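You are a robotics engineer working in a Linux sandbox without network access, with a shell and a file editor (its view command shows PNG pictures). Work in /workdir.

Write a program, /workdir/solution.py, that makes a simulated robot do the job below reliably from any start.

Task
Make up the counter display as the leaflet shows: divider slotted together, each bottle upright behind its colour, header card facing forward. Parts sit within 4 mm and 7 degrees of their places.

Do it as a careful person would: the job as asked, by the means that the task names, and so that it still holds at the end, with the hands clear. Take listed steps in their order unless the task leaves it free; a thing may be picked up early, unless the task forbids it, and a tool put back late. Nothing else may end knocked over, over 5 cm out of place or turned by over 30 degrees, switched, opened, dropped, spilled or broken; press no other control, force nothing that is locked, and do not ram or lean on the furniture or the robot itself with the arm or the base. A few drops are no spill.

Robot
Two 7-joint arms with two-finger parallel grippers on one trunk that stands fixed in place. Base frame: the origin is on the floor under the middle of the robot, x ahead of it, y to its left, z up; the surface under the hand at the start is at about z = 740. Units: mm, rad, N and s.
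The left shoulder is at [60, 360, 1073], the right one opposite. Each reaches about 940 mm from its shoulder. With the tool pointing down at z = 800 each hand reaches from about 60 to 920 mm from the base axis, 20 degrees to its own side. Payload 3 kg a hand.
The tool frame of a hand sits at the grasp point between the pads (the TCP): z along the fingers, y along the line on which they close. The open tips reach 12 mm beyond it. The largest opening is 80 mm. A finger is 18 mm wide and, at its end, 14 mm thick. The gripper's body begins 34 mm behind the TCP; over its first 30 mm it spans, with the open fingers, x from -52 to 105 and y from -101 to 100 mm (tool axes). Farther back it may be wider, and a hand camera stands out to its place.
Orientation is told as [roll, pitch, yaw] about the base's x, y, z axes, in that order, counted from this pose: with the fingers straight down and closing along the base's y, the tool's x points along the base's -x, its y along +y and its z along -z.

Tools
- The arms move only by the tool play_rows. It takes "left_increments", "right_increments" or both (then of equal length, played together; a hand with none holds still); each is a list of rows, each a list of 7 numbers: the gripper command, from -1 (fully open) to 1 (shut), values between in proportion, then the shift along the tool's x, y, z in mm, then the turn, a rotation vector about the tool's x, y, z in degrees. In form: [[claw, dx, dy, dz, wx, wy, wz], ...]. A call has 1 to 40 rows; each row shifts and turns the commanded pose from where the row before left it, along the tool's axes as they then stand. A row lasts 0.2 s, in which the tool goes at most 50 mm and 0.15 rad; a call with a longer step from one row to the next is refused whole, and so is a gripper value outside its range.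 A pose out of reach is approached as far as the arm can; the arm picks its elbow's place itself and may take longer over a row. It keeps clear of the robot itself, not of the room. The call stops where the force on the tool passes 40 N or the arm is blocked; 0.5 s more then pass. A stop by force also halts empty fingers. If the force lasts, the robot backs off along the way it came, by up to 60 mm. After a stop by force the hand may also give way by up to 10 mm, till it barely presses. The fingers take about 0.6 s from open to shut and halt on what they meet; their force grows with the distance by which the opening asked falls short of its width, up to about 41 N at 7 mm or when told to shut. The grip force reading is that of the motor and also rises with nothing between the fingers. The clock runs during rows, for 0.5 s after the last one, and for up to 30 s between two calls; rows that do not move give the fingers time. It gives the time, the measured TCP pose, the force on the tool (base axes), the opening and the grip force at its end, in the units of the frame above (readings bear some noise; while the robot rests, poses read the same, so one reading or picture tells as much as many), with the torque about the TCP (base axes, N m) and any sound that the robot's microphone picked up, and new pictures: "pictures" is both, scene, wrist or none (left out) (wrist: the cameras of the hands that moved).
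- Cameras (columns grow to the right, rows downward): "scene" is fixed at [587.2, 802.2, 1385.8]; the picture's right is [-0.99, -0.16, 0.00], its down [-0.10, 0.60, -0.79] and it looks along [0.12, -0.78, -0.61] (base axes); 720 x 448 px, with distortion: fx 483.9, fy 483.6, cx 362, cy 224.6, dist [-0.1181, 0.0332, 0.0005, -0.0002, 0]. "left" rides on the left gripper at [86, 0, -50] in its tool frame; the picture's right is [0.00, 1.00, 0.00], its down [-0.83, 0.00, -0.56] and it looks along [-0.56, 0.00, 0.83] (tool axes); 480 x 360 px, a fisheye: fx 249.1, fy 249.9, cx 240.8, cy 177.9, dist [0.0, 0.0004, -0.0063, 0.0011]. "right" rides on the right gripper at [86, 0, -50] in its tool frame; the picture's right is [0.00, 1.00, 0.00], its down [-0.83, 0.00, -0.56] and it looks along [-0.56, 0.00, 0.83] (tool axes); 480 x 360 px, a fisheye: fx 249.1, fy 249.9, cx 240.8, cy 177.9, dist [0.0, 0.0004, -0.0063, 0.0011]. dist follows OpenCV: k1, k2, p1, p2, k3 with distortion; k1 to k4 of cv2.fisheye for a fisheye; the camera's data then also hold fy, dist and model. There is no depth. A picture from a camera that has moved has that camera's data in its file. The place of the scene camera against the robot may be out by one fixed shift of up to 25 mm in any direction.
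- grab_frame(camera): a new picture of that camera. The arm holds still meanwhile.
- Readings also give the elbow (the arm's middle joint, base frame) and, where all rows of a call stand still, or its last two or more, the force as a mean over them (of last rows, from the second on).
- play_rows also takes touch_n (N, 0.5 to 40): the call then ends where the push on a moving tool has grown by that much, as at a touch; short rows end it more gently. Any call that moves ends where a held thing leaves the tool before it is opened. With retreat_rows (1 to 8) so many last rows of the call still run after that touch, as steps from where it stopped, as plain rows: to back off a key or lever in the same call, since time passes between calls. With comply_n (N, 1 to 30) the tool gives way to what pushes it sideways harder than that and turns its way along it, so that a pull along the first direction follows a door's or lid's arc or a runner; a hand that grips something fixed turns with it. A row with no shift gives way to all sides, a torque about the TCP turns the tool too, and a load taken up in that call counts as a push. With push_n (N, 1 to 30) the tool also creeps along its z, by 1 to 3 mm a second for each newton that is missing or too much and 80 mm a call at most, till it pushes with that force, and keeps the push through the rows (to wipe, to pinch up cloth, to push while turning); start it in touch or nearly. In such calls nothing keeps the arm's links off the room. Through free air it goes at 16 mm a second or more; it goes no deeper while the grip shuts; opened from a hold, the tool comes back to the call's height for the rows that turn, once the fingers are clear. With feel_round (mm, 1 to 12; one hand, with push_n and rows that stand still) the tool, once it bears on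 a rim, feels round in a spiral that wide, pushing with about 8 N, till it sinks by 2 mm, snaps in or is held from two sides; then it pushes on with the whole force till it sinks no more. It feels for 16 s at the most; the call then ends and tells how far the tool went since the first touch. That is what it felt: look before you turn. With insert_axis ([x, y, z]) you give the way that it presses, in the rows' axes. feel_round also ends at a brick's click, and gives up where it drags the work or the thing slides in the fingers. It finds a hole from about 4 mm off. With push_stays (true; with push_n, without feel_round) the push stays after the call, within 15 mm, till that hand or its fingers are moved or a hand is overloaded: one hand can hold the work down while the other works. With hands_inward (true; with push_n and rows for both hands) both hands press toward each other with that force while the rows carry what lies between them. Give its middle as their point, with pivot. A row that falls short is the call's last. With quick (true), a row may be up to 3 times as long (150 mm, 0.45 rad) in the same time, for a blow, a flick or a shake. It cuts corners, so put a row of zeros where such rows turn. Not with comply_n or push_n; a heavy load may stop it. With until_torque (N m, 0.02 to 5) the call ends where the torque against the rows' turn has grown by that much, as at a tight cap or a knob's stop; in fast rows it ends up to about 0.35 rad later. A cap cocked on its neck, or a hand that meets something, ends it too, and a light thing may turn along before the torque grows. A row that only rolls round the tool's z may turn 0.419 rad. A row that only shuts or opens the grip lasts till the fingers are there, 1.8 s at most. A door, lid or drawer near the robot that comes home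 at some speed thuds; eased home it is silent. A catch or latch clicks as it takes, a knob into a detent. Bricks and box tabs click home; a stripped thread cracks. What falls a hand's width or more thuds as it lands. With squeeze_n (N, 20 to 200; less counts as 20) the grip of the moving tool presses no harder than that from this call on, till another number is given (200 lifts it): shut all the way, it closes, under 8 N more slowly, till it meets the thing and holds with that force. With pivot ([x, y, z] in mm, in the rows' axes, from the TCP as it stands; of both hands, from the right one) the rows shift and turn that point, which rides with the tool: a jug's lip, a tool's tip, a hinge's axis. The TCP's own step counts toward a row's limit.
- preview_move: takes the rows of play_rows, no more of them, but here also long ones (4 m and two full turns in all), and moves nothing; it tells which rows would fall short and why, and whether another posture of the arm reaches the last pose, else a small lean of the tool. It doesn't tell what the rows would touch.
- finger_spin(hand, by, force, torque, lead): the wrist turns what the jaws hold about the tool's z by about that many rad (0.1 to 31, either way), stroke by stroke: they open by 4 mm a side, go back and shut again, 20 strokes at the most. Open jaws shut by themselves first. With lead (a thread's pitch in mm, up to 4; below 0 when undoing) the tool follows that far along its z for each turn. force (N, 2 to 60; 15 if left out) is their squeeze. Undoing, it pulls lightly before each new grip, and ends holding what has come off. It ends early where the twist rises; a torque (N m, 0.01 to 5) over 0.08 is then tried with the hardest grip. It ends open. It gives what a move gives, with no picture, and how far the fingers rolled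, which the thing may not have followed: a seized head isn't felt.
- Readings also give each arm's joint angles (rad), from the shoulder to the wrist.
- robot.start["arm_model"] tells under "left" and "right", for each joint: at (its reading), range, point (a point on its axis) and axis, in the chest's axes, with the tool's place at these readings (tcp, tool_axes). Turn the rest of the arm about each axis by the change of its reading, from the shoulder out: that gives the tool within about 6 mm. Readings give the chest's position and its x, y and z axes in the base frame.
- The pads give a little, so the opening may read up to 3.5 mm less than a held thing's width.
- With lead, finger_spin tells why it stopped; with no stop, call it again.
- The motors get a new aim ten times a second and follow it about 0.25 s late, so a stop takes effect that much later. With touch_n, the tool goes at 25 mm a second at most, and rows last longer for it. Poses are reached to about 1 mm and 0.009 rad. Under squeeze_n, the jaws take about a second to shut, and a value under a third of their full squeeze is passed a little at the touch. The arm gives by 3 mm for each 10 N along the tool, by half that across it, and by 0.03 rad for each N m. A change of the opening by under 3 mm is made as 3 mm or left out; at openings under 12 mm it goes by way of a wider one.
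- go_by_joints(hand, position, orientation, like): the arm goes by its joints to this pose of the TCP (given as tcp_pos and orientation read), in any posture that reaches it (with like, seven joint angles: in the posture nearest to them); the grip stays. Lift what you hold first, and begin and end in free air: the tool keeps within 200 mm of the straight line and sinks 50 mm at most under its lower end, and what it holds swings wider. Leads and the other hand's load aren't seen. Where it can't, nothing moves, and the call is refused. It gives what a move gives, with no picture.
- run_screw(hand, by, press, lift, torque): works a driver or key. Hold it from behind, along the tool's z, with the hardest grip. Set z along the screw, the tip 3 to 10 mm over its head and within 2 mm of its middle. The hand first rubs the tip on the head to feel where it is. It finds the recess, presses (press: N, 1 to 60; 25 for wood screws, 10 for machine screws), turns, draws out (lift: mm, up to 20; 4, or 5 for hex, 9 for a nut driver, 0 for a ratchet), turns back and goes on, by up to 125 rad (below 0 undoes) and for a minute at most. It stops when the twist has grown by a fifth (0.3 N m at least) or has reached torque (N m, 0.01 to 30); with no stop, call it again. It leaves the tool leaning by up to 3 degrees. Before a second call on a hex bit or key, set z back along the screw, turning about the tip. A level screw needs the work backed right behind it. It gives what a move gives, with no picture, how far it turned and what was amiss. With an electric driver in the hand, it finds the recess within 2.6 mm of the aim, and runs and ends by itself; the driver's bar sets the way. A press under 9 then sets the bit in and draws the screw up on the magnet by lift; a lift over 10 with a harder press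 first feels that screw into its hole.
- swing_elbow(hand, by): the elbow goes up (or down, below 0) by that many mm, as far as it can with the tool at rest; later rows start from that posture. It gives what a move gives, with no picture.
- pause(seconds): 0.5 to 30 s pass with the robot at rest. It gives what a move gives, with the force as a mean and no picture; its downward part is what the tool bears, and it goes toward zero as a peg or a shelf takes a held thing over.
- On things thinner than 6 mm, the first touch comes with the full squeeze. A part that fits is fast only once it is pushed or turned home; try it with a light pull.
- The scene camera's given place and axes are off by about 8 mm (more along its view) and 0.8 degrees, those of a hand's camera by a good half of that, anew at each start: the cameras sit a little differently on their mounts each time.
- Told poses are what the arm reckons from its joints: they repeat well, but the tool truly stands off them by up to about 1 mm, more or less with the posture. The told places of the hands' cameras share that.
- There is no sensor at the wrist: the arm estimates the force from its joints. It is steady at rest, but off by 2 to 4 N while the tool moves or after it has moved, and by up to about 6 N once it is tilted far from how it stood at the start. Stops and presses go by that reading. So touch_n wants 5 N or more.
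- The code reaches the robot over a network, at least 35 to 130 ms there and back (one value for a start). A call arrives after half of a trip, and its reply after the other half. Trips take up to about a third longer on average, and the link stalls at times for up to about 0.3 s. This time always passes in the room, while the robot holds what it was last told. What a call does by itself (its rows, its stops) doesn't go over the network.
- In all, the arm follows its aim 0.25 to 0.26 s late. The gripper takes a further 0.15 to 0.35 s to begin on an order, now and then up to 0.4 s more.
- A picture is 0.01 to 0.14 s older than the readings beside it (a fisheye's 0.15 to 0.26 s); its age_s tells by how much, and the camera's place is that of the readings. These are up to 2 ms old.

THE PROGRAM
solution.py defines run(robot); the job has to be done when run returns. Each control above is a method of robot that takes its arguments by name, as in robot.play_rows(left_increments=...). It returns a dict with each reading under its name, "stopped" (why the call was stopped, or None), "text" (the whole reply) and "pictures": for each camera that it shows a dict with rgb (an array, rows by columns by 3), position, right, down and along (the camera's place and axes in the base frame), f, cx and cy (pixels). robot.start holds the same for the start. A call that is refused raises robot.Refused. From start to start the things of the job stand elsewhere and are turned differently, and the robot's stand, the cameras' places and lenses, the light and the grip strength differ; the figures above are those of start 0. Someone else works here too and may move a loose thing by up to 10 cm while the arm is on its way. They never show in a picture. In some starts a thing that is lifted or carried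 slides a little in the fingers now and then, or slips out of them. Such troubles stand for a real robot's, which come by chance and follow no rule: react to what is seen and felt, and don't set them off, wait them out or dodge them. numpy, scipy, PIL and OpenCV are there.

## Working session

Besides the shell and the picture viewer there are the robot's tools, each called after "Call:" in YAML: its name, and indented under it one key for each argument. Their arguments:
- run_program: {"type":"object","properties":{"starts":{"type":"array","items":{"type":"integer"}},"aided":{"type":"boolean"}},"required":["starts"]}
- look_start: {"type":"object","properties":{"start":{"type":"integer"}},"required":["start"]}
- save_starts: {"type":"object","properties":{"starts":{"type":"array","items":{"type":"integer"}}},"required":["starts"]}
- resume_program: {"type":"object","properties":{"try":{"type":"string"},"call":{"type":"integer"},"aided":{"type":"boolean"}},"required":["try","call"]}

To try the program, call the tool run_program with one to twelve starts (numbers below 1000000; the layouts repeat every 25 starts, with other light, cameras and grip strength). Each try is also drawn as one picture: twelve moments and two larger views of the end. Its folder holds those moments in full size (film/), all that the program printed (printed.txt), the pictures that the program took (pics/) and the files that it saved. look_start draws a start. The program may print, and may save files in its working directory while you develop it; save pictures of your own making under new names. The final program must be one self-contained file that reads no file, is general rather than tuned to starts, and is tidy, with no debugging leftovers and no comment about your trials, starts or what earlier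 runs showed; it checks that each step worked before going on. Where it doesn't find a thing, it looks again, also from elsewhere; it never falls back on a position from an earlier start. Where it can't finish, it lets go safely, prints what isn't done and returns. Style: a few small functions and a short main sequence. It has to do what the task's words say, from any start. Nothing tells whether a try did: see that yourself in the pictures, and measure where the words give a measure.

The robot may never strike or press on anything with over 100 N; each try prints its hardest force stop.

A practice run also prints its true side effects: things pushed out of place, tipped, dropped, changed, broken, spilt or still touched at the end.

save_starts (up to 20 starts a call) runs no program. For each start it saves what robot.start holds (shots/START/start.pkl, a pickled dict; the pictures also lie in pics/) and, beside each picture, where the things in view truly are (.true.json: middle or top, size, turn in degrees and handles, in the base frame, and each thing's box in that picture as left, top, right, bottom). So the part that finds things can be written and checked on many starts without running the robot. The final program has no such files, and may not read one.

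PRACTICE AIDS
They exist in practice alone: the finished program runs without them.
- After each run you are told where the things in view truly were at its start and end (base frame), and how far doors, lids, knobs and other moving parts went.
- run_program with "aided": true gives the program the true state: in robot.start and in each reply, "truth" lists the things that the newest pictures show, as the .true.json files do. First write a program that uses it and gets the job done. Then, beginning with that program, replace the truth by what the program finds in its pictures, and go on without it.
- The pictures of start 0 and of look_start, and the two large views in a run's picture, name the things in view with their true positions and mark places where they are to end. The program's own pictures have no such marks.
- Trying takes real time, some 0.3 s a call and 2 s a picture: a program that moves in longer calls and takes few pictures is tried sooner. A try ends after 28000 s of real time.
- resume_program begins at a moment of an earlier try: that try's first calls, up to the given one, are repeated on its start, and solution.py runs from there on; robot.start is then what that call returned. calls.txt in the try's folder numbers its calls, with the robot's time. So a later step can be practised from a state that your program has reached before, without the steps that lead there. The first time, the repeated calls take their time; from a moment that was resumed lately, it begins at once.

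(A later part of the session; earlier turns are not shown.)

Call:
run_program:
  starts: [206,211,203,215,200,201,202,204,205,207,208,209]

```text
start 206: the program ran to its end; ended at 1722 s after 1084 calls; force stops 0; side effects: none; picture: runs/042_start206/film.png
truly, at the start (base frame, mm): counter box middle [744.0, 64.0, 771.0], turned 131.0 degrees; long divider strip middle [806.0, 312.0, 777.0], turned -60.0 degrees; short divider strip middle [662.0, 230.0, 777.0], turned -60.0 degrees; short divider strip middle [710.0, 258.0, 777.0], turned -60.0 degrees; short divider strip middle [758.0, 285.0, 777.0], turned -60.0 degrees; header card middle [852.0, 339.0, 833.0], turned -60.0 degrees; blue display bottle middle [674.0, -144.0, 797.0], turned -128.0 degrees; white display bottle middle [660.0, -220.0, 797.0], turned -76.0 degrees; pink display bottle middle [671.0, -306.0, 797.0], turned -53.0 degrees; orange display bottle middle [772.0, -109.0, 797.0], turned -104.0 degrees; blue display bottle middle [776.0, -359.0, 797.0], turned -74.0 degrees; white display bottle middle [886.0, -90.0, 797.0], turned -96.0 degrees; orange display bottle middle [894.0, -226.0, 797.0], turned -83.0 degrees; pink display bottle middle [920.0, -333.0, 797.0], turned -38.0 degrees; strip stand middle [758.0, 285.0, 752.0], turned -60.0 degrees; purple display bottle middle [775.0, -232.0, 797.0], turned -67.0 degrees
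truly, at the end (base frame, mm): counter box middle [663.0, 4.0, 771.0], turned 67.0 degrees; long divider strip middle [666.0, 3.0, 773.0], turned 67.0 degrees; short divider strip middle [666.0, 3.0, 773.0], turned 159.0 degrees; short divider strip middle [649.0, -38.0, 773.0], turned 159.0 degrees; short divider strip middle [684.0, 45.0, 773.0], turned 158.0 degrees; header card middle [660.0, 120.0, 806.0], turned 15.0 degrees; blue display bottle middle [713.0, 57.0, 801.0], turned 168.0 degrees; white display bottle middle [637.0, -9.0, 801.0], turned 23.0 degrees; pink display bottle middle [619.0, -51.0, 801.0], turned 98.0 degrees; orange display bottle middle [697.0, 15.0, 801.0], turned -12.0 degrees; blue display bottle middle [673.0, 73.0, 801.0], turned 38.0 degrees; white display bottle middle [678.0, -25.0, 801.0], turned -6.0 degrees; orange display bottle middle [653.0, 32.0, 801.0], turned 15.0 degrees; pink display bottle middle [660.0, -66.0, 801.0], turned 78.0 degrees
Stopped: the header was dropped and does not lie where it can be picked up.
Not in the display: the header.

start 211: the program ran to its end; ended at 786 s after 537 calls; force stops 0; side effects: none; picture: runs/042_start211/film.png
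truly, at the start (base frame, mm): counter box middle [629.0, 162.0, 771.0], turned -16.0 degrees; long divider strip middle [795.0, 375.0, 777.0], turned -62.0 degrees; short divider strip middle [649.0, 298.0, 777.0], turned -62.0 degrees; short divider strip middle [697.0, 324.0, 777.0], turned -62.0 degrees; short divider strip middle [746.0, 350.0, 777.0], turned -62.0 degrees; header card middle [842.0, 400.0, 833.0], turned -62.0 degrees; blue display bottle middle [559.0, -157.0, 797.0], turned -93.0 degrees; white display bottle middle [569.0, -248.0, 797.0], turned -81.0 degrees; pink display bottle middle [562.0, -334.0, 797.0], turned -102.0 degrees; orange display bottle middle [758.0, -68.0, 797.0], turned -98.0 degrees; blue display bottle middle [677.0, -345.0, 797.0], turned -64.0 degrees; white display bottle middle [673.0, -38.0, 797.0], turned -64.0 degrees; orange display bottle middle [798.0, -151.0, 797.0], turned -144.0 degrees; pink display bottle middle [858.0, -257.0, 797.0], turned -88.0 degrees; purple display bottle middle [675.0, -232.0, 797.0], turned -67.0 degrees
truly, at the end (base frame, mm): counter box middle [629.0, 141.0, 771.0], turned -46.0 degrees; long divider strip middle [626.0, 139.0, 773.0], turned -46.0 degrees; short divider strip middle [626.0, 139.0, 773.0], turned 45.0 degrees; short divider strip middle [594.0, 171.0, 773.0], turned 45.0 degrees; short divider strip middle [657.0, 107.0, 773.0], turned 44.0 degrees; header card middle [661.0, 172.0, 829.0], turned -46.0 degrees; blue display bottle middle [691.0, 106.0, 801.0], turned -116.0 degrees; white display bottle middle [595.0, 139.0, 801.0], turned -94.0 degrees; pink display bottle middle [562.0, 172.0, 801.0], turned -105.0 degrees; orange display bottle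 middle [658.0, 140.0, 801.0], turned -122.0 degrees; blue display bottle middle [657.0, 76.0, 801.0], turned -66.0 degrees; white display bottle middle [627.0, 171.0, 801.0], turned -93.0 degrees; orange display bottle middle [626.0, 106.0, 801.0], turned -161.0 degrees; pink display bottle middle [596.0, 203.0, 801.0], turned -96.0 degrees
The display is made up.

start 203: the program ran to its end; ended at 814 s after 543 calls; force stops 0; side effects: none; picture: runs/042_start203/film.png
truly, at the start (base frame, mm): counter box middle [620.0, 122.0, 771.0], turned 101.0 degrees; long divider strip middle [747.0, 333.0, 777.0], turned -87.0 degrees; short divider strip middle [582.0, 324.0, 777.0], turned -87.0 degrees; short divider strip middle [637.0, 327.0, 777.0], turned -87.0 degrees; short divider strip middle [692.0, 330.0, 777.0], turned -87.0 degrees; header card middle [800.0, 336.0, 833.0], turned -87.0 degrees; blue display bottle middle [496.0, -132.0, 797.0], turned -148.0 degrees; white display bottle middle [488.0, -215.0, 797.0], turned -98.0 degrees; pink display bottle middle [509.0, -339.0, 797.0], turned -86.0 degrees; orange display bottle middle [639.0, -82.0, 797.0], turned -100.0 degrees; blue display bottle middle [575.0, -327.0, 797.0], turned -89.0 degrees; white display bottle middle [720.0, -70.0, 797.0], turned -100.0 degrees; orange display bottle middle [715.0, -258.0, 797.0], turned -112.0 degrees; pink display bottle middle [774.0, -321.0, 797.0], turned -95.0 degrees; purple display bottle middle [575.0, -232.0, 797.0], turned -67.0 degrees; strip stand middle [692.0, 330.0, 752.0], turned -87.0 degrees
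truly, at the end (base frame, mm): counter box middle [615.0, 97.0, 771.0], turned 132.0 degrees; long divider strip middle [617.0, 100.0, 773.0], turned -48.0 degrees; short divider strip middle [617.0, 100.0, 773.0], turned -138.0 degrees; short divider strip middle [647.0, 66.0, 773.0], turned -137.0 degrees; short divider strip middle [587.0, 134.0, 773.0], turned -139.0 degrees; header card middle [581.0, 67.0, 829.0], turned 132.0 degrees; blue display bottle middle [556.0, 135.0, 801.0], turned 1.0 degrees; white display bottle middle [649.0, 99.0, 801.0], turned 60.0 degrees; pink display bottle middle [680.0, 65.0, 801.0], turned 88.0 degrees; orange display bottle middle [584.0, 101.0, 801.0], turned 52.0 degrees; blue display bottle middle [588.0, 167.0, 801.0], turned 84.0 degrees; white display bottle middle [615.0, 67.0, 801.0], turned 54.0 degrees; orange display bottle middle [619.0, 132.0, 801.0], turned 56.0 degrees; pink display bottle middle [647.0, 34.0, 801.0], turned 78.0 degrees; purple display bottle middle [575.0, -232.0, 797.0], turned -67.0 degrees
The display is made up.

start 215: the program ran to its end; ended at 845 s after 595 calls; force stops 0; side effects: none; picture: runs/042_start215/film.png
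truly, at the start (base frame, mm): counter box middle [606.0, -12.0, 771.0], turned -138.0 degrees; long divider strip middle [769.0, 160.0, 777.0], turned -99.0 degrees; short divider strip middle [606.0, 186.0, 777.0], turned -99.0 degrees; short divider strip middle [660.0, 177.0, 777.0], turned -99.0 degrees; short divider strip middle [714.0, 169.0, 777.0], turned -99.0 degrees; header card middle [821.0, 152.0, 833.0], turned -99.0 degrees; blue display bottle middle [591.0, -267.0, 797.0], turned -118.0 degrees; white display bottle middle [600.0, -389.0, 797.0], turned -5.0 degrees; pink display bottle middle [522.0, -358.0, 797.0], turned -64.0 degrees; orange display bottle middle [771.0, -181.0, 797.0], turned -106.0 degrees; blue display bottle middle [590.0, -474.0, 797.0], turned -92.0 degrees; white display bottle middle [704.0, -173.0, 797.0], turned -104.0 degrees; orange display bottle middle [823.0, -336.0, 797.0], turned -122.0 degrees; pink display bottle middle [818.0, -484.0, 797.0], turned -44.0 degrees; purple display bottle middle [675.0, -382.0, 797.0], turned -67.0 degrees; strip stand middle [714.0, 169.0, 752.0], turned -99.0 degrees
truly, at the end (base frame, mm): counter box middle [611.0, -24.0, 771.0], turned -139.0 degrees; long divider strip middle [609.0, -21.0, 773.0], turned -139.0 degrees; short divider strip middle [644.0, 9.0, 773.0], turned -48.0 degrees; header card middle [640.0, -57.0, 829.0], turned -139.0 degrees; blue display bottle middle [574.0, -82.0, 801.0], turned -131.0 degrees; white display bottle middle [612.0, 12.0, 801.0], turned -6.0 degrees; pink display bottle middle [676.0, 6.0, 801.0], turned -68.0 degrees; orange display bottle middle [608.0, -52.0, 801.0], turned -124.0 degrees; blue display bottle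 middle [543.0, -47.0, 801.0], turned -120.0 degrees; white display bottle middle [642.0, -22.0, 801.0], turned -124.0 degrees; orange display bottle middle [578.0, -18.0, 801.0], turned -128.0 degrees; pink display bottle middle [646.0, 42.0, 801.0], turned -39.0 degrees; purple display bottle middle [675.0, -382.0, 797.0], turned -67.0 degrees
The display is made up.

start 200: the program ran to its end; ended at 853 s after 589 calls; force stops 0; side effects: none; picture: runs/042_start200/film.png
truly, at the start (base frame, mm): counter box middle [808.0, 113.0, 771.0], turned -12.0 degrees; long divider strip middle [765.0, 358.0, 777.0], turned -76.0 degrees; short divider strip middle [605.0, 318.0, 777.0], turned -76.0 degrees; short divider strip middle [659.0, 332.0, 777.0], turned -76.0 degrees; short divider strip middle [712.0, 345.0, 777.0], turned -76.0 degrees; header card middle [817.0, 371.0, 833.0], turned -76.0 degrees; blue display bottle middle [670.0, -41.0, 797.0], turned -144.0 degrees; white display bottle middle [588.0, -137.0, 797.0], turned -75.0 degrees; pink display bottle middle [623.0, -311.0, 797.0], turned -90.0 degrees; orange display bottle middle [734.0, -136.0, 797.0], turned -116.0 degrees; blue display bottle middle [740.0, -295.0, 797.0], turned -93.0 degrees; white display bottle middle [889.0, -102.0, 797.0], turned -61.0 degrees; orange display bottle middle [860.0, -213.0, 797.0], turned -103.0 degrees; pink display bottle middle [904.0, -302.0, 797.0], turned -80.0 degrees; purple display bottle middle [725.0, -232.0, 797.0], turned -67.0 degrees; strip stand middle [712.0, 345.0, 752.0], turned -76.0 degrees
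truly, at the end (base frame, mm): counter box middle [648.0, 105.0, 771.0], turned -44.0 degrees; long divider strip middle [646.0, 102.0, 773.0], turned 137.0 degrees; short divider strip middle [646.0, 102.0, 773.0], turned 46.0 degrees; short divider strip middle [613.0, 133.0, 773.0], turned 48.0 degrees; short divider strip middle [679.0, 70.0, 773.0], turned 46.0 degrees; header card middle [679.0, 136.0, 829.0], turned -44.0 degrees; blue display bottle middle [711.0, 72.0, 801.0], turned -170.0 degrees; white display bottle middle [647.0, 134.0, 801.0], turned -97.0 degrees; pink display bottle middle [612.0, 165.0, 801.0], turned -94.0 degrees; orange display bottle middle [680.0, 102.0, 801.0], turned -129.0 degrees; blue display bottle middle [680.0, 38.0, 801.0], turned -97.0 degrees; white display bottle middle [615.0, 101.0, 801.0], turned -77.0 degrees; orange display bottle middle [648.0, 69.0, 801.0], turned -112.0 degrees; pink display bottle middle [581.0, 131.0, 801.0], turned -82.0 degrees
The display is made up.

start 201: the program ran to its end; ended at 841 s after 555 calls; force stops 0; side effects: none; picture: runs/042_start201/film.png
truly, at the start (base frame, mm): counter box middle [808.0, 72.0, 771.0], turned -19.0 degrees; long divider strip middle [784.0, 254.0, 777.0], turned -75.0 degrees; short divider strip middle [624.0, 211.0, 777.0], turned -75.0 degrees; short divider strip middle [677.0, 225.0, 777.0], turned -75.0 degrees; short divider strip middle [731.0, 240.0, 777.0], turned -75.0 degrees; header card middle [835.0, 268.0, 833.0], turned -75.0 degrees; blue display bottle middle [764.0, -75.0, 797.0], turned 147.0 degrees; white display bottle middle [656.0, -202.0, 797.0], turned -86.0 degrees; pink display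 bottle middle [565.0, -374.0, 797.0], turned -99.0 degrees; orange display bottle middle [670.0, -98.0, 797.0], turned -97.0 degrees; blue display bottle middle [693.0, -419.0, 797.0], turned -62.0 degrees; white display bottle middle [846.0, -209.0, 797.0], turned -87.0 degrees; orange display bottle middle [733.0, -186.0, 797.0], turned -128.0 degrees; pink display bottle middle [887.0, -395.0, 797.0], turned -47.0 degrees; strip stand middle [731.0, 240.0, 752.0], turned -75.0 degrees; purple display bottle middle [725.0, -282.0, 797.0], turned -67.0 degrees
truly, at the end (base frame, mm): counter box middle [652.0, 39.0, 771.0], turned -20.0 degrees; long divider strip middle [651.0, 36.0, 773.0], turned 160.0 degrees; short divider strip middle [651.0, 36.0, 773.0], turned 71.0 degrees; short divider strip middle [609.0, 51.0, 773.0], turned 71.0 degrees; short divider strip middle [694.0, 20.0, 773.0], turned 71.0 degrees; header card middle [668.0, 81.0, 829.0], turned -20.0 degrees; blue display bottle middle [723.0, 35.0, 801.0], turned 150.0 degrees; white display bottle middle [637.0, 66.0, 801.0], turned -75.0 degrees; pink display bottle middle [595.0, 81.0, 801.0], turned -71.0 degrees; orange display bottle middle [681.0, 50.0, 801.0], turned -95.0 degrees; blue display bottle middle [707.0, -9.0, 801.0], turned -31.0 degrees; white display bottle middle [624.0, 23.0, 801.0], turned -73.0 degrees; orange display bottle middle [667.0, 7.0, 801.0], turned -117.0 degrees; pink display bottle middle [581.0, 39.0, 801.0], turned -20.0 degrees
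The display is made up.

start 202: the program ran to its end; ended at 952 s after 674 calls; force stops 0; side effects: none; picture: runs/042_start202/film.png
truly, at the start (base frame, mm): counter box middle [770.0, -114.0, 771.0], turned 15.0 degrees; long divider strip middle [820.0, 210.0, 777.0], turned -85.0 degrees; short divider strip middle [655.0, 195.0, 777.0], turned -85.0 degrees; short divider strip middle [710.0, 200.0, 777.0], turned -85.0 degrees; short divider strip middle [765.0, 205.0, 777.0], turned -85.0 degrees; header card middle [873.0, 214.0, 833.0], turned -85.0 degrees; blue display bottle middle [752.0, -237.0, 797.0], turned -97.0 degrees; white display bottle middle [598.0, -310.0, 797.0], turned 24.0 degrees; pink display bottle middle [599.0, -452.0, 797.0], turned -126.0 degrees; orange display bottle middle [601.0, -182.0, 797.0], turned -135.0 degrees; blue display bottle middle [680.0, -464.0, 797.0], turned 173.0 degrees; white display bottle middle [825.0, -241.0, 797.0], turned -92.0 degrees; orange display bottle middle [746.0, -302.0, 797.0], turned -76.0 degrees; pink display bottle middle [777.0, -476.0, 797.0], turned -35.0 degrees; purple display bottle middle [725.0, -382.0, 797.0], turned -67.0 degrees
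truly, at the end (base frame, mm): counter box middle [666.0, -39.0, 771.0], turned 15.0 degrees; long divider strip middle [666.0, -42.0, 773.0], turned 15.0 degrees; short divider strip middle [666.0, -42.0, 773.0], turned -76.0 degrees; short divider strip middle [623.0, -54.0, 773.0], turned -75.0 degrees; short divider strip middle [710.0, -30.0, 773.0], turned -74.0 degrees; header card middle [655.0, 5.0, 829.0], turned 15.0 degrees; blue display bottle middle [726.0, -2.0, 801.0], turned -77.0 degrees; white display bottle middle [651.0, -68.0, 801.0], turned 78.0 degrees; pink display bottle middle [595.0, -37.0, 801.0], turned -56.0 degrees; orange display bottle middle [683.0, -14.0, 801.0], turned -93.0 degrees; blue display bottle middle [739.0, -46.0, 801.0], turned 5.0 degrees; white display bottle middle [640.0, -25.0, 801.0], turned -41.0 degrees; orange display bottle middle [695.0, -58.0, 801.0], turned -20.0 degrees; pink display bottle middle [606.0, -82.0, 801.0], turned 31.0 degrees; purple display bottle middle [725.0, -382.0, 797.0], turned -67.0 degrees
The display is made up.

start 204: the program ran to its end; ended at 759 s after 512 calls; force stops 0; side effects: none; picture: runs/042_start204/film.png
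truly, at the start (base frame, mm): counter box middle [605.0, -41.0, 771.0], turned 46.0 degrees; long divider strip middle [543.0, 309.0, 777.0], turned -69.0 degrees; short divider strip middle [390.0, 249.0, 777.0], turned -69.0 degrees; short divider strip middle [441.0, 269.0, 777.0], turned -69.0 degrees; short divider strip middle [492.0, 289.0, 777.0], turned -69.0 degrees; header card middle [593.0, 329.0, 833.0], turned -69.0 degrees; blue display bottle middle [461.0, -109.0, 797.0], turned -119.0 degrees; white display bottle middle [428.0, -226.0, 797.0], turned -87.0 degrees; pink display bottle middle [421.0, -295.0, 797.0], turned -119.0 degrees; orange display bottle middle [500.0, -200.0, 797.0], turned -114.0 degrees; blue display bottle middle [500.0, -402.0, 797.0], turned -100.0 degrees; white display bottle middle [620.0, -204.0, 797.0], turned -118.0 degrees; orange display bottle middle [679.0, -297.0, 797.0], turned -113.0 degrees; pink display bottle middle [666.0, -390.0, 797.0], turned 55.0 degrees; purple display bottle middle [525.0, -282.0, 797.0], turned -67.0 degrees; strip stand middle [492.0, 289.0, 752.0], turned -69.0 degrees
truly, at the end (base frame, mm): counter box middle [843.0, -2.0, 771.0], turned 82.0 degrees; long divider strip middle [847.0, -2.0, 773.0], turned 83.0 degrees; short divider strip middle [847.0, -1.0, 773.0], turned 166.0 degrees; short divider strip middle [841.0, -46.0, 773.0], turned -15.0 degrees; short divider strip middle [852.0, 44.0, 773.0], turned 170.0 degrees; header card middle [722.0, 196.0, 741.0], turned -117.0 degrees; blue display bottle middle [832.0, 69.0, 801.0], turned -23.0 degrees; white display bottle middle [866.0, -28.0, 801.0], turned 21.0 degrees; pink display bottle middle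 [814.0, -67.0, 801.0], turned 1.0 degrees; orange display bottle middle [828.0, 26.0, 801.0], turned -9.0 degrees; blue display bottle middle [879.0, 62.0, 801.0], turned 32.0 degrees; white display bottle middle [820.0, -17.0, 801.0], turned 1.0 degrees; orange display bottle middle [873.0, 17.0, 801.0], turned 11.0 degrees; pink display bottle middle [860.0, -74.0, 801.0], turned -173.0 degrees; purple display bottle middle [525.0, -282.0, 797.0], turned -67.0 degrees
Stopped: the box is not in sight.
Not in the display: the header.

start 205: the program ran to its end; ended at 427 s after 268 calls; force stops 0; side effects: none; picture: runs/042_start205/film.png
truly, at the start (base frame, mm): counter box middle [770.0, -122.0, 771.0], turned -17.0 degrees; long divider strip middle [790.0, 183.0, 777.0], turned -75.0 degrees; short divider strip middle [631.0, 140.0, 777.0], turned -75.0 degrees; short divider strip middle [684.0, 154.0, 777.0], turned -75.0 degrees; short divider strip middle [737.0, 169.0, 777.0], turned -75.0 degrees; header card middle [842.0, 197.0, 833.0], turned -75.0 degrees; blue display bottle middle [616.0, -237.0, 797.0], turned -125.0 degrees; white display bottle middle [586.0, -332.0, 797.0], turned -52.0 degrees; pink display bottle middle [603.0, -412.0, 797.0], turned -117.0 degrees; orange display bottle middle [698.0, -289.0, 797.0], turned -102.0 degrees; blue display bottle middle [700.0, -502.0, 797.0], turned 42.0 degrees; white display bottle middle [839.0, -297.0, 797.0], turned 73.0 degrees; orange display bottle middle [927.0, -315.0, 797.0], turned -112.0 degrees; pink display bottle middle [815.0, -509.0, 797.0], turned -154.0 degrees; purple display bottle middle [725.0, -382.0, 797.0], turned -67.0 degrees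; strip stand middle [737.0, 169.0, 752.0], turned -75.0 degrees
truly, at the end (base frame, mm): counter box middle [671.0, -47.0, 771.0], turned -19.0 degrees; long divider strip middle [665.0, -63.0, 745.0], turned 161.0 degrees; short divider strip middle [670.0, -51.0, 776.0], turned 71.0 degrees; short divider strip middle [618.0, 220.0, 769.0], turned -14.0 degrees; short divider strip middle [726.0, 166.0, 777.0], turned -75.0 degrees; header card middle [809.0, 278.0, 830.0], turned -74.0 degrees; blue display bottle middle [616.0, -237.0, 797.0], turned -125.0 degrees; white display bottle middle [586.0, -332.0, 797.0], turned -52.0 degrees; pink display bottle middle [603.0, -412.0, 797.0], turned -117.0 degrees; orange display bottle middle [698.0, -289.0, 797.0], turned -102.0 degrees; blue display bottle middle [700.0, -502.0, 797.0], turned 42.0 degrees; white display bottle middle [839.0, -297.0, 797.0], turned 73.0 degrees; orange display bottle middle [927.0, -315.0, 797.0], turned -112.0 degrees; pink display bottle middle [815.0, -509.0, 797.0], turned -154.0 degrees; purple display bottle middle [725.0, -382.0, 797.0], turned -67.0 degrees
Stopped: the long strip doesn't stand.
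Not in the display: the short strip 2, the short strip 3, the header, 8 of the bottles.

start 207: the program ran to its end; ended at 835 s after 537 calls; force stops 0; side effects: none; picture: runs/042_start207/film.png
truly, at the start (base frame, mm): counter box middle [758.0, 187.0, 771.0], turned 167.0 degrees; long divider strip middle [672.0, 416.0, 777.0], turned -88.0 degrees; short divider strip middle [508.0, 410.0, 777.0], turned -88.0 degrees; short divider strip middle [563.0, 412.0, 777.0], turned -88.0 degrees; short divider strip middle [617.0, 414.0, 777.0], turned -88.0 degrees; header card middle [726.0, 418.0, 833.0], turned -88.0 degrees; blue display bottle middle [553.0, 1.0, 797.0], turned -122.0 degrees; white display bottle middle [536.0, -116.0, 797.0], turned -101.0 degrees; pink display bottle middle [548.0, -302.0, 797.0], turned 48.0 degrees; orange display bottle middle [647.0, -67.0, 797.0], turned -113.0 degrees; blue display bottle middle [519.0, -219.0, 797.0], turned -74.0 degrees; white display bottle middle [754.0, -60.0, 797.0], turned -109.0 degrees; orange display bottle middle [845.0, -174.0, 797.0], turned -104.0 degrees; pink display bottle middle [798.0, -277.0, 797.0], turned -59.0 degrees; purple display bottle middle [625.0, -182.0, 797.0], turned -67.0 degrees; strip stand middle [617.0, 414.0, 752.0], turned -88.0 degrees
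truly, at the end (base frame, mm): counter box middle [628.0, 97.0, 771.0], turned 137.0 degrees; long divider strip middle [630.0, 100.0, 773.0], turned -43.0 degrees; short divider strip middle [630.0, 100.0, 773.0], turned -134.0 degrees; short divider strip middle [663.0, 69.0, 773.0], turned -132.0 degrees; short divider strip middle [597.0, 132.0, 773.0], turned -133.0 degrees; header card middle [597.0, 65.0, 829.0], turned 137.0 degrees; blue display bottle middle [564.0, 130.0, 801.0], turned 23.0 degrees; white display bottle middle [662.0, 102.0, 801.0], turned 53.0 degrees; pink display bottle middle [664.0, 37.0, 801.0], turned -137.0 degrees; orange display bottle middle [598.0, 100.0, 801.0], turned 43.0 degrees; blue display bottle middle [595.0, 164.0, 801.0], turned 92.0 degrees; white display bottle middle [630.0, 69.0, 801.0], turned 50.0 degrees; orange display bottle middle [629.0, 134.0, 801.0], turned 64.0 degrees; pink display bottle middle [695.0, 71.0, 801.0], turned 116.0 degrees; strip stand middle [622.0, 414.0, 752.0], turned -88.0 degrees
The display is made up.

start 208: the program ran to its end; ended at 791 s after 507 calls; force stops 0; side effects: none; picture: runs/042_start208/film.png
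truly, at the start (base frame, mm): counter box middle [522.0, 23.0, 771.0], turned 145.0 degrees; long divider strip middle [649.0, 275.0, 777.0], turned -74.0 degrees; short divider strip middle [490.0, 231.0, 777.0], turned -74.0 degrees; short divider strip middle [543.0, 245.0, 777.0], turned -74.0 degrees; short divider strip middle [596.0, 260.0, 777.0], turned -74.0 degrees; header card middle [700.0, 289.0, 833.0], turned -74.0 degrees; blue display bottle middle [414.0, -168.0, 797.0], turned -141.0 degrees; white display bottle middle [453.0, -287.0, 797.0], turned -95.0 degrees; pink display bottle middle [373.0, -352.0, 797.0], turned -74.0 degrees; orange display bottle middle [519.0, -128.0, 797.0], turned -109.0 degrees; blue display bottle middle [514.0, -358.0, 797.0], turned -156.0 degrees; white display bottle middle [683.0, -126.0, 797.0], turned -70.0 degrees; orange display bottle middle [724.0, -208.0, 797.0], turned 117.0 degrees; pink display bottle middle [628.0, -278.0, 797.0], turned -78.0 degrees; purple display bottle middle [525.0, -282.0, 797.0], turned -67.0 degrees; strip stand middle [596.0, 260.0, 752.0], turned -74.0 degrees
truly, at the end (base frame, mm): counter box middle [513.0, 16.0, 771.0], turned 145.0 degrees; long divider strip middle [515.0, 19.0, 773.0], turned 146.0 degrees; short divider strip middle [515.0, 19.0, 773.0], turned -125.0 degrees; short divider strip middle [552.0, -7.0, 773.0], turned -124.0 degrees; short divider strip middle [478.0, 44.0, 773.0], turned -126.0 degrees; header card middle [487.0, -22.0, 829.0], turned 145.0 degrees; blue display bottle middle [445.0, 39.0, 801.0], turned 21.0 degrees; white display bottle middle [546.0, 24.0, 801.0], turned 85.0 degrees; pink display bottle middle [585.0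, -1.0, 801.0], turned 115.0 degrees; orange display bottle middle [484.0, 12.0, 801.0], turned 54.0 degrees; blue display bottle middle [471.0, 75.0, 801.0], turned 34.0 degrees; white display bottle middle [521.0, -12.0, 801.0], turned 100.0 degrees; orange display bottle middle [509.0, 50.0, 801.0], turned -66.0 degrees; pink display bottle middle [558.0, -39.0, 801.0], turned 105.0 degrees; purple display bottle middle [525.0, -282.0, 797.0], turned -67.0 degrees; strip stand middle [590.0, 258.0, 752.0], turned -75.0 degrees
The display is made up.

start 209: the program ran to its end; ended at 1020 s after 629 calls; force stops 0; side effects: none; picture: runs/042_start209/film.png
truly, at the start (base frame, mm): counter box middle [760.0, 134.0, 771.0], turned 174.0 degrees; long divider strip middle [875.0, 406.0, 777.0], turned -120.0 degrees; short divider strip middle [732.0, 489.0, 777.0], turned -120.0 degrees; short divider strip middle [780.0, 462.0, 777.0], turned -120.0 degrees; short divider strip middle [827.0, 434.0, 777.0], turned -120.0 degrees; header card middle [921.0, 379.0, 833.0], turned -120.0 degrees; blue display bottle middle [633.0, 16.0, 797.0], turned -139.0 degrees; white display bottle middle [637.0, -173.0, 797.0], turned -44.0 degrees; pink display bottle middle [646.0, -308.0, 797.0], turned -82.0 degrees; orange display bottle middle [665.0, -83.0, 797.0], turned -128.0 degrees; blue display bottle middle [725.0, -249.0, 797.0], turned -94.0 degrees; white display bottle middle [804.0, -37.0, 797.0], turned -72.0 degrees; orange display bottle middle [824.0, -164.0, 797.0], turned -142.0 degrees; pink display bottle middle [938.0, -161.0, 797.0], turned -90.0 degrees; purple display bottle middle [725.0, -182.0, 797.0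], turned -67.0 degrees; strip stand middle [827.0, 434.0, 752.0], turned -120.0 degrees
truly, at the end (base frame, mm): counter box middle [641.0, 51.0, 771.0], turned -99.0 degrees; long divider strip middle [638.0, 52.0, 773.0], turned -99.0 degrees; short divider strip middle [637.0, 52.0, 773.0], turned 171.0 degrees; short divider strip middle [644.0, 97.0, 773.0], turned -8.0 degrees; short divider strip middle [630.0, 7.0, 773.0], turned 172.0 degrees; header card middle [684.0, 44.0, 829.0], turned -99.0 degrees; blue display bottle middle [649.0, -18.0, 801.0], turned 133.0 degrees; white display bottle middle [619.0, 76.0, 801.0], turned -116.0 degrees; pink display bottle middle [670.0, 115.0, 801.0], turned -141.0 degrees; orange display bottle middle [657.0, 25.0, 801.0], turned 153.0 degrees; blue display bottle middle [604.0, -12.0, 801.0], turned -157.0 degrees; white display bottle middle [664.0, 71.0, 801.0], turned -149.0 degrees; orange display bottle middle [611.0, 31.0, 801.0], turned 150.0 degrees; pink display bottle middle [626.0, 122.0, 801.0], turned -156.0 degrees
The display is made up.
```

```bash
cd /workdir && grep -e SETBACK -e STOPPED -e MISSED -e ASTRAY -e Error -e CENTRE -e "from side" runs/042*/log.txt | cut -c1-170 | sed 's/runs.042_//' | head -70; cat lg
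```

```text
start200/log.txt:76 SETBACK the box is not where it was
start202/log.txt:477 SETBACK something slipped out of the right hand
start202/log.txt:576 SETBACK something slipped out of the right hand
start203/log.txt:243 from side [0.9 0.2 2.2] 0.92 near [0.9 0.2 2.2] 0.92
start204/log.txt:484   l [518.1 -9.3 1011.6 0.0 0.0 47.4] e [-1.1 -1.2 0.3 -0.2 1.6 -1.1] g 3.50 F (-1.00 -0.50 -2.70) ASTRAY
start204/log.txt:489   l [604.0 -34.8 1060.0 0.0 0.0 -36.0] e [-0.7 1.7 0.5 2.0 -0.3 1.6] g 2.90 F (0.70 0.60 -3.80) ASTRAY
start204/log.txt:499   l [604.0 -34.8 1060.0 0.0 0.0 64.0] e [-0.5 -0.1 0.6 -0.3 1.5 -1.2] g 2.90 F (-0.20 -1.50 -2.00) ASTRAY
start204/log.txt:505 STOPPED the box is not in sight
start204/log.txt:506   l [631.2 220.0 922.6 0.0 0.0 -117.4] e [-1.7 -4.7 5.2 -0.4 1.0 0.7] g 2.90 F (0.20 -0.30 -1.10) ASTRAY
start205/log.txt:200 from side [-1.0 0.1 0.8] 0.86 near [-0.8 0.1 0.8] 0.87
start205/log.txt:232 SETBACK the long strip doesn't stand
start205/log.txt:243 from side [-0.4 0.1 1.3] 0.82 near [-0.4 0.2 1.1] 0.82
start205/log.txt:246 SETBACK the long strip doesn't stand
start205/log.txt:248 SETBACK the long strip doesn't stand
start205/log.txt:250 SETBACK the long strip doesn't stand
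start205/log.txt:252 SETBACK the long strip doesn't stand
start205/log.txt:254 SETBACK the long strip doesn't stand
start205/log.txt:256 SETBACK the long strip doesn't stand
start205/log.txt:258 SETBACK the long strip doesn't stand
start205/log.txt:260 SETBACK the long strip doesn't stand
start205/log.txt:262 SETBACK the long strip doesn't stand
start205/log.txt:262 STOPPED the long strip doesn't stand
start206/log.txt:76 SETBACK the box is not where it was
start206/log.txt:167 SETBACK the box is not where it was
start206/log.txt:197 from side [2.3 0.2 -0.0] 0.95 near [2.4 0.2 -0.1] 0.94
start206/log.txt:238 from side [1.8 -3.6 -6.5] 0.90 near [4.5 -1.3 1.2] 0.61
start206/log.txt:249 from side [0.6 -0.0 0.8] 0.94 near [0.6 0.0 0.8] 0.93
start206/log.txt:328 SETBACK something slipped out of the right hand
start206/log.txt:472 SETBACK something slipped out of the right hand
start206/log.txt:510 SETBACK a bottle doesn't go in
start206/log.txt:743 SETBACK a bottle doesn't go in
start206/log.txt:785 SETBACK something slipped out of the left hand
start206/log.txt:819 SETBACK the header was dropped and does not lie where it can be picked up
start206/log.txt:852 SETBACK the header was dropped and does not lie where it can be picked up
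start206/log.txt:885 SETBACK the header was dropped and does not lie where it can be picked up
start206/log.txt:918 SETBACK the header was dropped and does not lie where it can be picked up
start206/log.txt:951 SETBACK the header was dropped and does not lie where it can be picked up
start206/log.txt:984 SETBACK the header was dropped and does not lie where it can be picked up
start206/log.txt:1017 SETBACK the header was dropped and does not lie where it can be picked up
start206/log.txt:1050 SETBACK the header was dropped and does not lie where it can be picked up
start206/log.txt:1083 SETBACK the header was dropped and does not lie where it can be picked up
start206/log.txt:1083 STOPPED the header was dropped and does not lie where it can be picked up
start209/log.txt:94 SETBACK the box is not where it was
start215/log.txt:108 SETBACK the stand moved along with the header
start215/log.txt:487 SETBACK a bottle doesn't go in
#!/bin/bash
# lg run from to [all]
f=$(ls -d /workdir/runs/$1* | head -1)/log.txt
awk -v a=${2:-0} -v b=${3:-9999} '$1+0>=a && $1+0<=b' $f | if [ -n "$4" ]; then cat; else grep -v -e '^[0-9]*   [lr] .* $' -e 'snap$' -e 'changed by as much'; fi | sed -e 's/stopped in row \([0-9]*\) ([a-z ]*): the force on the tool changed.*/TOUCH \1/' | cut -c1-${W:-170}
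```

```bash
cd /workdir && W=190 ./lg 042_start204 466 520 all; echo; W=190 ./lg 042_start206 770 790 all; echo; W=190 ./lg 042_start205 150 235
```

```text
466   r [670.3 -5.4 837.1 0.1 -0.2 92.4] e [-0.1 -0.1 -0.1 0.0 0.0 -0.0] g 39.40 F (2.00 0.20 -1.20) 
467   r [670.4 -5.6 882.1 0.1 -0.2 92.4] e [0.0 0.9 -0.1 0.0 0.0 0.0] g 39.40 F (1.90 0.00 -1.30) 
468   r [670.2 -5.6 882.1 0.1 -0.2 92.4] e [0.0 0.6 -0.1 0.0 0.0 0.0] g 47.60 F (1.70 0.00 -1.30) 
470 confirm box [604.0 -34.8 47.4] moved [0.6 -0.1 0.0] 0.83
470   bottle blue [670.8 -3.4] 0.56 0.75
471   r [670.0 -5.6 990.0 0.1 -0.2 92.4] e [-0.3 0.1 0.3 -0.0 -0.1 0.0] g 47.60 F (1.70 0.80 -2.10) 
472   r swing [400.0 -500.0 1060.0 0.0 0.0 0.0] e [-0.2 -0.7 0.3 -0.1 -0.2 -0.2] 
473   l swing [552.2 418.2 1030.0 0.0 0.0 -24.4] e [1.2 -0.2 -0.5 0.0 0.0 0.1] 
475 confirm stand [498.7 291.6 -69.5] moved [-0.3 0.2 -0.1] 0.93
475 find_card header [-83.4 108.8 5.0 -2.2 -3.3 -0.0] 0.92
476   l [553.2 417.5 1029.5 0.0 0.0 -24.3] e [-1.0 -0.4 0.5 0.0 0.1 -0.1] g 22.30 F (0.60 1.70 -1.30) 
477   l swing [560.2 457.2 990.0 -2.2 -3.3 -69.5] e [-0.1 0.3 -0.1 0.0 0.2 -0.1] 
478   l [560.2 457.2 920.2 -2.2 -3.3 -69.5] e [0.1 -0.9 0.0 -0.0 -0.4 -0.0] g 22.30 F (0.50 0.00 -0.40) 
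480 confirm stand [498.8 291.6 -69.4] moved [-0.0 0.1 0.1] 0.95
481   l [560.1 457.4 920.2 -2.2 -3.3 -69.4] e [0.3 -0.9 0.3 -0.0 -0.3 -0.1] g 22.30 F (0.80 0.00 -0.70) 
482   l [559.6 455.0 885.3 -2.2 -3.3 -69.4] e [0.7 0.1 -0.3 0.1 -0.0 0.3] g 22.30 F (0.40 1.20 -0.10) 
483   l [559.7 454.9 885.2 -2.2 -3.3 -69.3] e [0.4 0.0 -0.4 0.0 0.0 0.1] g 2.90 F (0.10 1.00 -0.20) 
484   l [518.1 -9.3 1011.6 0.0 0.0 47.4] e [-1.1 -1.2 0.3 -0.2 1.6 -1.1] g 3.50 F (-1.00 -0.50 -2.70) ASTRAY
485   l [518.1 -9.3 1011.6 0.0 0.0 47.4] e [0.6 -0.0 -0.3 -0.3 0.1 -0.1] g 3.50 F (0.00 -1.40 -3.00) 
487 confirm box [590.8 -38.0 44.0] moved [-11.3 7.6 -3.4] 0.05
488   l [518.2 -9.2 1035.0 -0.1 0.1 47.4] e [1.1 0.0 -0.5 -0.0 0.1 0.3] g 2.90 F (-0.20 -0.50 -4.00) 
489   l [604.0 -34.8 1060.0 0.0 0.0 -36.0] e [-0.7 1.7 0.5 2.0 -0.3 1.6] g 2.90 F (0.70 0.60 -3.80) ASTRAY
490   l [604.0 -34.8 1060.0 0.0 0.0 -36.0] e [0.2 0.2 0.5 -0.5 0.4 -0.3] g 2.90 F (0.80 0.50 -4.00) 
492 search box [756.4 -144.5 46.6] 0.59
493   l [604.0 -34.8 1060.0 0.0 0.0 14.0] e [0.3 0.1 0.5 -0.1 0.7 -0.5] g 2.90 F (0.10 -0.50 -3.80) 
495 search box [773.6 -153.3 31.8] 0.39
496   l [604.0 -34.8 1060.0 0.0 0.0 -86.0] e [0.3 0.6 0.6 -0.3 0.0 0.2] g 2.90 F (1.00 0.70 -4.90) 
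498 search box [792.5 -172.1 2.7] 0.49
499   l [604.0 -34.8 1060.0 0.0 0.0 64.0] e [-0.5 -0.1 0.6 -0.3 1.5 -1.2] g 2.90 F (-0.20 -1.50 -2.00) ASTRAY
500   l [604.0 -34.8 1060.0 0.0 0.0 64.0] e [0.2 -0.6 0.8 -0.0 0.1 -0.0] g 3.20 F (0.10 -2.20 -1.40) 
502 search box [606.9 -33.4 49.0] 0.09
503   l [604.0 -34.8 1060.0 0.0 0.0 -136.0] e [-0.7 -0.2 0.7 -0.2 0.8 0.7] g 2.90 F (1.10 0.60 -1.00) 
505 search box [765.7 -127.4 71.6] 0.27
505 STOPPED the box is not in sight
505 set down [631.2 220.0 882.6 -0.0 0.0 -117.4]
506   l [631.2 220.0 922.6 0.0 0.0 -117.4] e [-1.7 -4.7 5.2 -0.4 1.0 0.7] g 2.90 F (0.20 -0.30 -1.10) ASTRAY
507   l [631.2 220.0 922.6 0.0 0.0 -117.4] e [0.4 0.0 0.7 -0.1 -0.1 0.3] g 2.90 F (0.90 0.60 -0.80) 
508   l [631.2 220.0 876.6 0.0 0.0 -117.4] e [-0.4 0.0 41.6 -0.2 -0.1 0.2] g 2.90 F (0.90 0.50 -0.20) TOUCH 3
509   l [631.4 220.4 918.2 -0.2 -0.1 -117.2] e [0.0 0.0 0.0 0.0 -0.0 0.1] g 24.10 F (1.00 0.30 -0.60) 
510   l [631.6 220.4 963.2 -0.2 -0.1 -117.2] e [0.9 -0.6 -0.2 -0.0 0.0 -0.0] g 24.10 F (1.20 0.60 -2.00) 
511   l [631.4 220.3 990.0 -0.2 -0.1 -117.2] e [0.9 0.0 -0.1 0.0 -0.0 0.1] g 24.10 F (0.90 0.20 -1.10) 
512   l swing [400.0 500.0 1060.0 0.0 0.0 0.0] e [-0.2 0.1 -0.1 -0.1 -0.2 0.1] 
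512 cpu 63.40

771 confirm box [662.5 2.5 67.2] moved [0.3 0.0 -0.1] 0.82
771   bottle blue [712.6 56.1] 0.67 0.75
772   r [713.6 56.1 990.0 -0.0 0.2 112.6] e [-0.1 0.2 -0.1 0.0 0.0 -0.0] g 47.50 F (1.20 2.10 -0.50) 
773   r swing [400.0 -500.0 1060.0 0.0 0.0 0.0] e [-0.2 -0.3 0.8 -0.0 -0.1 -0.1] 
774   l swing [791.3 421.1 1030.0 0.0 0.0 -15.1] e [0.3 -0.1 0.5 -0.2 0.1 -0.0] 
776 confirm stand [759.2 287.4 -60.0] moved [-0.1 0.4 0.1] 0.95
776 find_card header [-80.9 109.6 5.1 -0.4 -3.3 -0.0] 0.95
777   l [791.5 420.9 1030.5 -0.2 0.1 -15.1] e [0.0 0.0 -0.4 0.0 0.0 -0.0] g 22.50 F (-0.10 0.60 -0.20) 
778   l swing [790.0 455.5 990.0 -0.4 -3.3 -60.0] e [0.3 -0.6 -0.2 0.1 -0.0 0.1] 
779   l [790.0 455.5 920.5 -0.4 -3.3 -60.0] e [-0.5 -0.2 0.3 0.1 -0.0 0.1] g 22.50 F (1.40 0.90 -0.70) 
781 confirm stand [759.1 287.4 -60.1] moved [-0.1 -0.1 -0.1] 0.96
782   l [790.3 455.4 920.6 -0.4 -3.3 -60.1] e [-0.2 0.6 -0.2 0.1 -0.0 -0.2] g 22.50 F (1.30 0.80 -0.70) 
783   l [791.1 453.6 885.6 -0.4 -3.3 -60.1] e [-0.5 -0.2 -0.3 0.1 -0.0 -0.2] g 22.50 F (1.10 1.40 0.30) 
784   l [791.0 453.6 885.5 -0.4 -3.3 -60.2] e [-0.1 0.2 -0.1 0.0 -0.0 -0.2] g 3.00 F (1.30 1.50 0.20) 
785   l [572.7 -3.4 1011.8 0.0 -0.0 67.2] e [169.7 -9.2 -22.8 -1.3 0.1 -42.5] g 0.00 F (0.50 1.30 -1.60) stopped in row 20 (left hand): the held thing left the tool; the commanded pose is no
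785 SETBACK something slipped out of the left hand
786   l [646.9 149.5 989.1 -1.3 0.1 24.7] e [0.2 0.2 0.2 -0.0 0.0 0.0] g 80.00 F (0.40 1.40 -1.20) 
787   l swing [791.3 421.1 1030.0 0.0 0.0 -15.1] e [0.1 0.4 -0.5 -0.1 -0.2 -0.1] 
789 confirm stand [759.2 287.7 -60.1] moved [-0.2 0.3 0.0] 0.94
789 find_card header [-73.7 109.3 5.5 2.1 -3.3 -0.0] 0.05
790   l swing [791.4 421.5 1030.0 0.0 0.0 4.9] e [0.2 0.2 -0.5 -0.1 -0.2 -0.0] 

151 confirm box [675.3 -49.0 -17.9] moved [1.7 2.3 -0.1] 0.94
151 looks right True
155 seated [3.4 0.4 0.5 0.1 0.2 -0.2]
166 tilt (1 1 0)
174 confirm box [672.0 -48.8 -18.0] moved [-3.2 -0.8 -0.1] 0.94
174 find_card long strip [0.1 -2.9 4.0 0.0 0.0 179.7] 0.59
179 confirm stand [722.7 166.9 -74.5] moved [-0.8 1.2 0.4] 0.93
179 find_card short strip 1 [0.9 -109.2 8.0 0.1 0.0 -0.0] 0.93
185 confirm stand [723.7 165.5 -74.8] moved [1.6 0.7 -0.2] 0.84
191 confirm box [671.6 -49.0 -17.3] moved [-0.3 -0.4 0.7] 0.96
191 corner 1.10 -1.05 1.19 -0.49
191 looks right True
191 long [0.7 1.9 0.0 0.0 0.0 0.1] 0.64
194 seated [-2.8 9.1 47.0 -0.0 4.1 -0.2]
200 from side [-1.0 0.1 0.8] 0.86 near [-0.8 0.1 0.8] 0.87
203 confirm box [671.8 -49.3 -17.9] moved [0.3 -0.2 -0.6] 0.97
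203 corner 1.20 -0.20 1.17 -0.48
203 looks right True
203 long [0.4 -0.3 0.0 0.0 0.0 0.1] 0.41
207 seated [1.7 -0.0 2.6 0.1 0.1 -0.1]
215 confirm box [672.4 -47.4 -18.3] moved [-0.1 2.0 -0.4] 0.98
215 find_card short strip 1 [2.9 -3.4 4.0 0.0 0.0 90.3] 0.46
220 confirm stand [724.3 167.2 -74.7] moved [-1.5 1.0 0.1] 0.92
220 find_card short strip 2 [1.6 -53.9 8.0 0.5 0.0 0.0] 0.90
226 confirm stand [725.4 166.2 -74.9] moved [1.2 0.8 -0.2] 0.95
232 confirm box [672.7 -47.3 -18.3] moved [0.3 0.2 0.1] 0.98
232 corner 1.10 -0.75 1.16 -0.49
232 looks right True
232 long [1.0 -1.0 0.0 0.0 0.0 0.1] 0.38
232 SETBACK the long strip doesn't stand
234 confirm box [672.7 -47.3 -18.3] moved [0.0 0.0 0.0] 0.97
234 corner -0.10 -0.00 1.20 -0.52
234 looks right True
234 long [0.9 -0.9 0.0 0.0 0.0 0.2] 0.46
```

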